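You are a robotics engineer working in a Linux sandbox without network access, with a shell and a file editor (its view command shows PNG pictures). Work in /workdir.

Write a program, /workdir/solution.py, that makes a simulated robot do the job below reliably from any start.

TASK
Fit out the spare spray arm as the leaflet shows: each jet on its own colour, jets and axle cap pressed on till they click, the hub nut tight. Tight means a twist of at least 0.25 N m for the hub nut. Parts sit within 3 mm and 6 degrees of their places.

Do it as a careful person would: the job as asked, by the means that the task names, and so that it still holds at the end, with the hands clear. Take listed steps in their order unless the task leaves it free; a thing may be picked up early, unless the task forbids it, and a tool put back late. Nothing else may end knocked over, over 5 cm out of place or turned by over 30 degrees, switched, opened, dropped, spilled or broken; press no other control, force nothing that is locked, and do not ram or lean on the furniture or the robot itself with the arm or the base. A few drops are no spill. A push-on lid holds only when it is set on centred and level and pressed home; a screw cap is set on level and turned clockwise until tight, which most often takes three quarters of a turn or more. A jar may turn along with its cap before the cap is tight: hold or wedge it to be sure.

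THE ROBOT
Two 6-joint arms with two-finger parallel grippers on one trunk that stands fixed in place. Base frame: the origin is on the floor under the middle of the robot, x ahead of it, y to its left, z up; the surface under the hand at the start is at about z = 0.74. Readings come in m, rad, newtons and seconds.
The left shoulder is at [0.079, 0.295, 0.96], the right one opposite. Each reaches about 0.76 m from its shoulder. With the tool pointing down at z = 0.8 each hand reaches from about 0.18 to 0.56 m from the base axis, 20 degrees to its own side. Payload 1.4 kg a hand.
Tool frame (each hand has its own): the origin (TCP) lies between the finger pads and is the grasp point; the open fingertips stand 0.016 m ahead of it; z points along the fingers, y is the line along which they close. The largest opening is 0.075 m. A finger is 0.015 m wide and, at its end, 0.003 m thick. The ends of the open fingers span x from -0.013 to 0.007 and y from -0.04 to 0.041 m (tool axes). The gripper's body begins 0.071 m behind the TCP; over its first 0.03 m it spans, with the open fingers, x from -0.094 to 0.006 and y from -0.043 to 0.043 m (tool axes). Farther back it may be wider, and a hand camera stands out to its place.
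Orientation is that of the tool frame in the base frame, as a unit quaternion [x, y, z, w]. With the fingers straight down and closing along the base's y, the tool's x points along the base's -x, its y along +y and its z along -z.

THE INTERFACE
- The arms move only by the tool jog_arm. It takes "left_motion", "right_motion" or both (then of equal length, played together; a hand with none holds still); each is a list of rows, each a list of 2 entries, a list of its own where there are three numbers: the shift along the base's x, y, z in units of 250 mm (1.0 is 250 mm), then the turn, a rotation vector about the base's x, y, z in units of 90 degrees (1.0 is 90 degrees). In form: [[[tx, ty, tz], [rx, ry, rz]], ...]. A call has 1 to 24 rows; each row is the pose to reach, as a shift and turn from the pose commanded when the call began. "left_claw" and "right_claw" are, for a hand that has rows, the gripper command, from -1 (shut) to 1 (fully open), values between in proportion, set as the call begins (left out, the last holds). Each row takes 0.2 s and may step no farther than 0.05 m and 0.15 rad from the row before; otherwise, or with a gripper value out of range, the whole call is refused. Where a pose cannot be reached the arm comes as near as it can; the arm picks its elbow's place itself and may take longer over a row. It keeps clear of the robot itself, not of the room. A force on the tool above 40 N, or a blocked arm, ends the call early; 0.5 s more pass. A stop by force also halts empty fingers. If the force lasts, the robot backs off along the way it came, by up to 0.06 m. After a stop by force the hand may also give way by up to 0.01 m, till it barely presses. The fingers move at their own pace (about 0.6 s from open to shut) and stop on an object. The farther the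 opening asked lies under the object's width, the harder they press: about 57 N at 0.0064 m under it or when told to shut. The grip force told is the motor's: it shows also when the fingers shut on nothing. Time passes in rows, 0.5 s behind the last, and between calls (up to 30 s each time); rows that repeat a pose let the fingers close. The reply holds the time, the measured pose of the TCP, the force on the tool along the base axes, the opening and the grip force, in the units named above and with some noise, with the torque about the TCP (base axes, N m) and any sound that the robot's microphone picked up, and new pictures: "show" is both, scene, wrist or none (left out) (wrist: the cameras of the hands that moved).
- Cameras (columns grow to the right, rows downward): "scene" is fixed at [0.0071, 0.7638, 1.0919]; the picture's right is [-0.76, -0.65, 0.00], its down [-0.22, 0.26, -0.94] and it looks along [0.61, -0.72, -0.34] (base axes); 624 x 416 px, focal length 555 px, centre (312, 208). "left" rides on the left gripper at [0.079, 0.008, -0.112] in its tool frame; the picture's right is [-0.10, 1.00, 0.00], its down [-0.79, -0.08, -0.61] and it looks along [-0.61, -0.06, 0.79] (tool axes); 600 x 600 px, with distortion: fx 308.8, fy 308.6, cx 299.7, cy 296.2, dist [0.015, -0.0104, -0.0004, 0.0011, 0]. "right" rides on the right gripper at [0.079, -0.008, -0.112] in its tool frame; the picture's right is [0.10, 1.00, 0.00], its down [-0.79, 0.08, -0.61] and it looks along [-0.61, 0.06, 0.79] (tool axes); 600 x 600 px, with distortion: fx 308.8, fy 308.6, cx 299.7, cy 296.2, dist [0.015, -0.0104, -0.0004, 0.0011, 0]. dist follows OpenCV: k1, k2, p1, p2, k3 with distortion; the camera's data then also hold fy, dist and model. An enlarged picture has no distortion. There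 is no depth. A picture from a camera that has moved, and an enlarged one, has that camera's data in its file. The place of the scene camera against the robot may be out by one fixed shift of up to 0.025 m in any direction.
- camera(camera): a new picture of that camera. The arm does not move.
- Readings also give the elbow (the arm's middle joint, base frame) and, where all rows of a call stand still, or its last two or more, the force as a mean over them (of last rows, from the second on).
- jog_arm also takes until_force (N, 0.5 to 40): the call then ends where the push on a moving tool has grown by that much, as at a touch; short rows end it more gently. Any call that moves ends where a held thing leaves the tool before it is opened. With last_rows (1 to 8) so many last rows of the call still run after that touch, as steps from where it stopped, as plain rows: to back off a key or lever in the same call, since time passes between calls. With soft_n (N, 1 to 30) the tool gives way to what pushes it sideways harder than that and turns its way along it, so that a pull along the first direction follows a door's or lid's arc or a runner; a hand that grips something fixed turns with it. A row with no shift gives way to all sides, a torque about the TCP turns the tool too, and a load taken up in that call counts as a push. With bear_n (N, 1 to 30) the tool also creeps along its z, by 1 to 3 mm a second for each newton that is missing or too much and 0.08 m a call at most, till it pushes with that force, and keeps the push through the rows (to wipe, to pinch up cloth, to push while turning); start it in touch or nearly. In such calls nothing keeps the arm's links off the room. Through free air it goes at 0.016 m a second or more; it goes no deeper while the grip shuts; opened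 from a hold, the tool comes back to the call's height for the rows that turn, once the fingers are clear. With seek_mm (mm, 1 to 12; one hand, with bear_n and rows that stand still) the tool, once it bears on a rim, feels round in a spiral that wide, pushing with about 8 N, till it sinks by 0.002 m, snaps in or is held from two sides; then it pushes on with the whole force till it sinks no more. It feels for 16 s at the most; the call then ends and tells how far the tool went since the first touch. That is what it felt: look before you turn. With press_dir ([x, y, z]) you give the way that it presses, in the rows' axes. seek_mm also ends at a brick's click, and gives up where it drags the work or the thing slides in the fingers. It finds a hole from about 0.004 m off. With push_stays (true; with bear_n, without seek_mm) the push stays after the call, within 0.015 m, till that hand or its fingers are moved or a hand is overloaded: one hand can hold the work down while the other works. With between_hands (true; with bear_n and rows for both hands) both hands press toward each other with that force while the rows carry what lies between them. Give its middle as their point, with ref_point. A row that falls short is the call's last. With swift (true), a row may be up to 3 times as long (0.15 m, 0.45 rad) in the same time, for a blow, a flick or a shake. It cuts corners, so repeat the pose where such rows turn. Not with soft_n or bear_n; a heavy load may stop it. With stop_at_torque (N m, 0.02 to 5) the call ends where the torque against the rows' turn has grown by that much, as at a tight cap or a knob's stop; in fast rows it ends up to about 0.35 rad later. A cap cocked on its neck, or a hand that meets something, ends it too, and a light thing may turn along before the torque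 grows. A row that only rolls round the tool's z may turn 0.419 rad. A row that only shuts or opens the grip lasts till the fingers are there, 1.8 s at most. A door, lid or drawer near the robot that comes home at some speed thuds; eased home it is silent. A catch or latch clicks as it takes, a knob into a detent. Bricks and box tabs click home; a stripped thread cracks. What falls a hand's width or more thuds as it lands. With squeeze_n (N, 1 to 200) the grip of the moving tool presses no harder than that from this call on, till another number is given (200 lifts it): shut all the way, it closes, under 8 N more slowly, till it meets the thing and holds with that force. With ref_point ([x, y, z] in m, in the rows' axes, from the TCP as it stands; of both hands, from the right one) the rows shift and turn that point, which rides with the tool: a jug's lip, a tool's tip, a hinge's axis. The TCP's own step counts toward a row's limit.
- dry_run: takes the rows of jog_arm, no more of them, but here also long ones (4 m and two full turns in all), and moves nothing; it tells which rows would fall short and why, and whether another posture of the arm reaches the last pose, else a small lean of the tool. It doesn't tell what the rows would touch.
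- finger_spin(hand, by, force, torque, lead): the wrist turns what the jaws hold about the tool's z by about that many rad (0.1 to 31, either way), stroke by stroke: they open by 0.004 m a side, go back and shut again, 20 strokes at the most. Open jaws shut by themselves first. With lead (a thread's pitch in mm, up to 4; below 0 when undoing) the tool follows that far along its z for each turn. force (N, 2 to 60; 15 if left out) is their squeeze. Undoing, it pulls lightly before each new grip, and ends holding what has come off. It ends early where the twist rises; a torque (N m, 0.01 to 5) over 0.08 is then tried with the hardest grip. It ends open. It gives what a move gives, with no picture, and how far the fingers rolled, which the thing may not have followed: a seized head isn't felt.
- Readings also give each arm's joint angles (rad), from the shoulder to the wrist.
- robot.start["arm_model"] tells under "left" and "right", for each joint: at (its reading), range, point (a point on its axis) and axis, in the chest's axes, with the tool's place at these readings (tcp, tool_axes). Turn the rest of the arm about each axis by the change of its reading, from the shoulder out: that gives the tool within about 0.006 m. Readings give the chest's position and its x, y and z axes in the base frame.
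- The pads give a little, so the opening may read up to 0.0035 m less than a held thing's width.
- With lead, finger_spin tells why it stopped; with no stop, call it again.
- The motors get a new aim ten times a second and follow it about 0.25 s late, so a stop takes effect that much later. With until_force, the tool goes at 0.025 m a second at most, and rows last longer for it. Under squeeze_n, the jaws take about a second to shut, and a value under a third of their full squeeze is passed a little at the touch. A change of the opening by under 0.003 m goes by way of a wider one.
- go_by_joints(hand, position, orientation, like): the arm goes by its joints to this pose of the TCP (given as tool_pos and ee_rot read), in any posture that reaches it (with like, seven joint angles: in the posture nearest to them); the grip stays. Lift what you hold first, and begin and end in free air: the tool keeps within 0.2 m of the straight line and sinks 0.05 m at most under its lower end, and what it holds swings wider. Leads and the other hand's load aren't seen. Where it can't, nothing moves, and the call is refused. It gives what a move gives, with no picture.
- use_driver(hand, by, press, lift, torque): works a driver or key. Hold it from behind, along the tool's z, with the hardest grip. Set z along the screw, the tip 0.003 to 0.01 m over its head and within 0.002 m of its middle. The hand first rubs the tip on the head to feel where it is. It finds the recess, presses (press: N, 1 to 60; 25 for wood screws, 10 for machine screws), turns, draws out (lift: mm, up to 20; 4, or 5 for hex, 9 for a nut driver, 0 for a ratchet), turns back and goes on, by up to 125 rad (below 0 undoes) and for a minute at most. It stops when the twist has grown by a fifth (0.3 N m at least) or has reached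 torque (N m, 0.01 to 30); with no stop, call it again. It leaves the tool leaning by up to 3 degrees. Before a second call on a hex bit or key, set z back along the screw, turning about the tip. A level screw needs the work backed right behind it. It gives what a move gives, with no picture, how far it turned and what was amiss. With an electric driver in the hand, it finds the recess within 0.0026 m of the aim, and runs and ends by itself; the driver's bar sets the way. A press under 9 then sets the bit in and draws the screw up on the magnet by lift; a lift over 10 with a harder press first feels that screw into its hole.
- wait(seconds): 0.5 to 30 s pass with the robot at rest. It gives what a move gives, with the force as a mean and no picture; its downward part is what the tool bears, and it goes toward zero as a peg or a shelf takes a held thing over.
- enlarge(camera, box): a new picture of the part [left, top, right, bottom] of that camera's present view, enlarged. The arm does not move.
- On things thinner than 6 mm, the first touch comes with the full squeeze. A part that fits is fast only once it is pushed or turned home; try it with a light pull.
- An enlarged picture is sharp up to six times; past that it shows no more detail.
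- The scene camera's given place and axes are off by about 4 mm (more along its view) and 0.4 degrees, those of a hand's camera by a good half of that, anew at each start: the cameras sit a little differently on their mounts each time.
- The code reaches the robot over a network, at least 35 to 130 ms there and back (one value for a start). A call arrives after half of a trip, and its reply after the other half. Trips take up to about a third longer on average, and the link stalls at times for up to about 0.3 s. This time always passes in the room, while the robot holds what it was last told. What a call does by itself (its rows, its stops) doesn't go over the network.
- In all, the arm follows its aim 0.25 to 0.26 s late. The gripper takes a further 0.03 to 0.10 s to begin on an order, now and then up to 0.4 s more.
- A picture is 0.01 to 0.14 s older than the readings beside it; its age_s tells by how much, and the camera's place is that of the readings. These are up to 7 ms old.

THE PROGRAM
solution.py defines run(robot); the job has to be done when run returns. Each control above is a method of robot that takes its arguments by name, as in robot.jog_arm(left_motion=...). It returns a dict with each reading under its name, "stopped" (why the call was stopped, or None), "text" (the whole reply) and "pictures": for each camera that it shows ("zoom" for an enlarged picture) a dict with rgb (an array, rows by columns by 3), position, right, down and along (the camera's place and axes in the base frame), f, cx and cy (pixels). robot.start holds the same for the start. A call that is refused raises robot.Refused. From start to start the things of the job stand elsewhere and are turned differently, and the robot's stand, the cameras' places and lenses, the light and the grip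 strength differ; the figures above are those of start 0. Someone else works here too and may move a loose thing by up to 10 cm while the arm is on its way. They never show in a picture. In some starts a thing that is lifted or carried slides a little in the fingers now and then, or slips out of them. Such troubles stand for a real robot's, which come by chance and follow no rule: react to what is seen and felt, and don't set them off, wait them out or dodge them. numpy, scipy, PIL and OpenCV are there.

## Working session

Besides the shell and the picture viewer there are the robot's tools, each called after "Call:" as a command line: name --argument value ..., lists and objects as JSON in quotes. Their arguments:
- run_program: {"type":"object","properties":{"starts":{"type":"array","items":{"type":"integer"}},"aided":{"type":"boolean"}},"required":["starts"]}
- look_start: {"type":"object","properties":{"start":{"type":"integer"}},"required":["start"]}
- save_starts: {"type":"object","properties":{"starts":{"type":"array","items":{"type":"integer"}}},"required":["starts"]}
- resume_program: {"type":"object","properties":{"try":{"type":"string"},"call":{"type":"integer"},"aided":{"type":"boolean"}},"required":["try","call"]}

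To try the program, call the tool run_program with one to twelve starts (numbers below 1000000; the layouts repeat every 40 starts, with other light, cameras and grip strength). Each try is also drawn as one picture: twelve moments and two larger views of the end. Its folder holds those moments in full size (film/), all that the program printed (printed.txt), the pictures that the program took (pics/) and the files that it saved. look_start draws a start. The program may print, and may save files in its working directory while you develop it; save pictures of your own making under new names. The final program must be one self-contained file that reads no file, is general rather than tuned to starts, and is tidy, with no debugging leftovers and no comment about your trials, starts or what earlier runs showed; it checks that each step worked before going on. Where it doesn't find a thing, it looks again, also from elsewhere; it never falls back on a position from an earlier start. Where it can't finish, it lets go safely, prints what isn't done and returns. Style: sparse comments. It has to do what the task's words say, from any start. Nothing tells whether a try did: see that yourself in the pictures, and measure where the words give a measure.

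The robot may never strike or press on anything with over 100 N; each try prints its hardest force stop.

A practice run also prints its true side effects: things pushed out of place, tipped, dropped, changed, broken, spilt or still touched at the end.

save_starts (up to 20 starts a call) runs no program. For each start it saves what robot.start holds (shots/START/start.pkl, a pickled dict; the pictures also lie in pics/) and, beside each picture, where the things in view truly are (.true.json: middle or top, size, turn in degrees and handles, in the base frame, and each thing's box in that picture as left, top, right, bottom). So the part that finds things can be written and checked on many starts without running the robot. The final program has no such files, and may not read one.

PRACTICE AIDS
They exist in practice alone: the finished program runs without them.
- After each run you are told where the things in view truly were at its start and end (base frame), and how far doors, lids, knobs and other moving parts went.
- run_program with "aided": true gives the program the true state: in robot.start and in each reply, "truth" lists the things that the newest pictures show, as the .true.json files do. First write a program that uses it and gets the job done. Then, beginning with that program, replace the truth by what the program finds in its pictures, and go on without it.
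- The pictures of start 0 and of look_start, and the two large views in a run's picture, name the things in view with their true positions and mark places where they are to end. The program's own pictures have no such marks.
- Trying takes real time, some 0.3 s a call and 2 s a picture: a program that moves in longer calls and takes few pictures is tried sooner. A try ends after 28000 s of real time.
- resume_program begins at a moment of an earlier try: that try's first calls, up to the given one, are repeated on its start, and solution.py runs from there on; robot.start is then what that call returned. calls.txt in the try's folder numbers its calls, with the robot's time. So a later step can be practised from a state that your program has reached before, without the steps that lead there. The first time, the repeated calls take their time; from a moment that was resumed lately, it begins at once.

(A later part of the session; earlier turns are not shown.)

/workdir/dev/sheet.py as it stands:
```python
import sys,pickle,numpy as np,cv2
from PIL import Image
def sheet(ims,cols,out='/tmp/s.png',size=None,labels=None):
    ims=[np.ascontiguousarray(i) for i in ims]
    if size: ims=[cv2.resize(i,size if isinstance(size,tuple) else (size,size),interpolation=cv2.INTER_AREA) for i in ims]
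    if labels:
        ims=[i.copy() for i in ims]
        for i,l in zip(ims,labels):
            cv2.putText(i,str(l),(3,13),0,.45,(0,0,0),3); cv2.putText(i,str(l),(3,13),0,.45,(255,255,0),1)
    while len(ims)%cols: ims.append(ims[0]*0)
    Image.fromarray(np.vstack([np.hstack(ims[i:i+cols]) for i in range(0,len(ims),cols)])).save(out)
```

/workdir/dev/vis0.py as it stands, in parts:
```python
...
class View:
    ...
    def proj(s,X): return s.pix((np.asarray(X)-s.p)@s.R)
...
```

View /tmp/s.png

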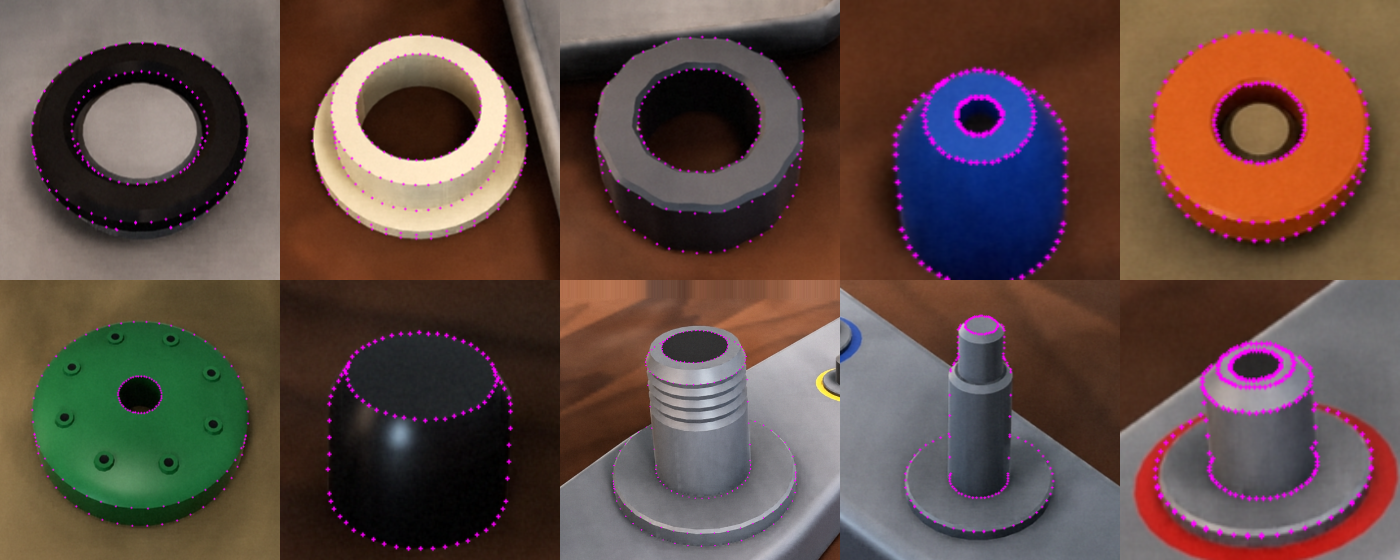

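```bash
cd /workdir; cat > dev/col.py <<'E'
import sys; sys.path.insert(0,'dev')
from vis0 import *
import json
from sheet import sheet
K={'red spray jet':(8,16,0),'blue spray jet':(8,16,0),'yellow spray jet':(8,16,0),'hub seal':(20,6,13),'bearing bush':(18,12,13),'hub nut':(21,17,13),'thrust washer':(13,5,6),'spray disc':(28,9,6),'axle cap':(11,15,0)}
S={k:[] for k in K}; S.update(wood=[],grey=[],beige=[],green=[],redt=[],arm=[])
a=np.linspace(0,6.283,24)
def circ(c,r,z): return np.c_[c[0]+r*np.cos(a),c[1]+r*np.sin(a),z+0*a]
for s in range(40):
    d=pickle.load(open(f'shots/{s}/start.pkl','rb'))
    for h in ('left','right'):
        v=View(d['pictures'][h]); im=cv2.GaussianBlur(v.rgb.astype(np.float32),(0,0),.7)
        for t in json.load(open(f'shots/{s}/pics/000_{h}.true.json'))['things']:
            b=t.get('box')
            if not b or min(b)<0 or max(b)>599: continue
            c=np.array([b[0]+b[2],b[1]+b[3]])/2
            if t['name'] in K:
                r,H,ri=np.array(K[t['name']])/1e3; z=t['foot_top_z'][0]; u=v.proj(np.r_[circ(t['centre'],r,z),circ(t['centre'],r*(1 if ri else .7),z+H)]); sh=c-.5-(u.max(0)+u.min(0))/2
                if np.abs(np.ptp(u,axis=0)/[b[2]-b[0],b[3]-b[1]]-.88).max()>.16 or (c[1]>245 and (70<c[0]<230 or 365<c[0]<540)): continue
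                m=np.zeros((600,600),np.uint8); cv2.fillConvexPoly(m,cv2.convexHull(np.round(u+sh).astype(np.int32)),1); out=cv2.dilate(m,np.ones((13,13)))-cv2.dilate(m,np.ones((7,7)))
                if ri: cv2.fillConvexPoly(m,np.round(v.proj(circ(t['centre'],ri,z+H))+sh).astype(np.int32),0)
                px=im[cv2.erode(m,np.ones((3,3)))>0]
                if len(px): S[t['name']].append(px[np.random.randint(len(px),size=40)])
                px=im[out>0]; S['wood' if z<.742 else 'grey' if t['centre'][1]>0 else 'beige'].append(px[np.random.randint(len(px),size=20)])
col={'red spray jet':(255,0,0),'blue spray jet':(0,0,255),'yellow spray jet':(230,210,0),'hub seal':(0,0,0),'bearing bush':(0,200,200),'hub nut':(110,110,160),'thrust washer':(255,130,0),'spray disc':(0,170,0),'axle cap':(255,0,255),'wood':(130,70,30),'grey':(180,180,180),'beige':(150,170,90)}
A=np.full((700,800,3),255,np.uint8); B=A.copy()
for k in list(col)[::-1]:
    if not S[k]: continue
    p=np.log(np.vstack(S[k])+8); x=p[:,0]-p[:,1]; y=p[:,1]-p[:,2]; l=p.max(1)
    print(k,len(S[k]),*[np.percentile(w,[2,15,50,85,98]).round(2) for w in (x,y,l)])
    for i in range(len(p)): cv2.circle(A,(int(300+x[i]*180),int(450-y[i]*180)),0,col[k]); cv2.circle(B,(int(300+x[i]*180),int(690-(l[i]-2.2)*195)),0,col[k])
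sheet([cv2.erode(A,np.ones((2,2))),cv2.erode(B,np.ones((2,2)))],2)
E
python3 dev/col.py
```

```text
beige 54 [0.06 0.09 0.13 0.19 0.31] [0.2  0.28 0.34 0.39 0.49] [4.17 4.94 5.27 5.43 5.57]
grey 43 [-0.04 -0.02  0.02  0.05  0.21] [-0.06 -0.03  0.01  0.05  0.18] [4.1  4.92 5.13 5.28 5.37]
wood 191 [0.13 0.33 0.4  0.47 0.54] [0.09 0.21 0.3  0.38 0.48] [3.84 4.31 4.67 4.96 5.27]
axle cap 30 [-0.11 -0.04  0.05  0.21  0.43] [-0.15 -0.08  0.01  0.21  0.51] [2.51 3.05 3.74 4.17 4.53]
spray disc 24 [-1.24 -0.97 -0.85 -0.58 -0.31] [0.23 0.38 0.52 0.59 0.91] [3.83 4.82 5.16 5.35 5.54]
thrust washer 15 [0.21 0.36 0.5  0.64 0.8 ] [0.57 0.71 0.82 0.94 1.18] [4.8  5.17 5.47 5.55 5.57]
hub nut 24 [-0.09 -0.05 -0.01  0.08  0.34] [-0.18 -0.11 -0.04  0.01  0.18] [2.95 3.75 4.71 5.09 5.22]
bearing bush 29 [-0.02  0.    0.03  0.09  0.18] [0.   0.04 0.12 0.2  0.29] [4.69 5.13 5.37 5.56 5.57]
hub seal 13 [-0.02  0.01  0.06  0.11  0.16] [-0.08 -0.03  0.02  0.07  0.1 ] [2.94 3.49 3.8  4.1  4.66]
yellow spray jet 36 [0.01 0.06 0.15 0.25 0.35] [0.56 0.86 1.23 1.58 1.88] [4.64 5.04 5.36 5.52 5.57]
blue spray jet 57 [-1.06 -0.85 -0.53 -0.2   0.1 ] [-1.12 -0.95 -0.73 -0.49 -0.23] [3.9  4.45 4.94 5.28 5.49]
red spray jet 60 [0.53 0.9  1.39 1.95 2.16] [0.01 0.08 0.18 0.32 0.42] [4.26 4.7  5.12 5.39 5.51]
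```

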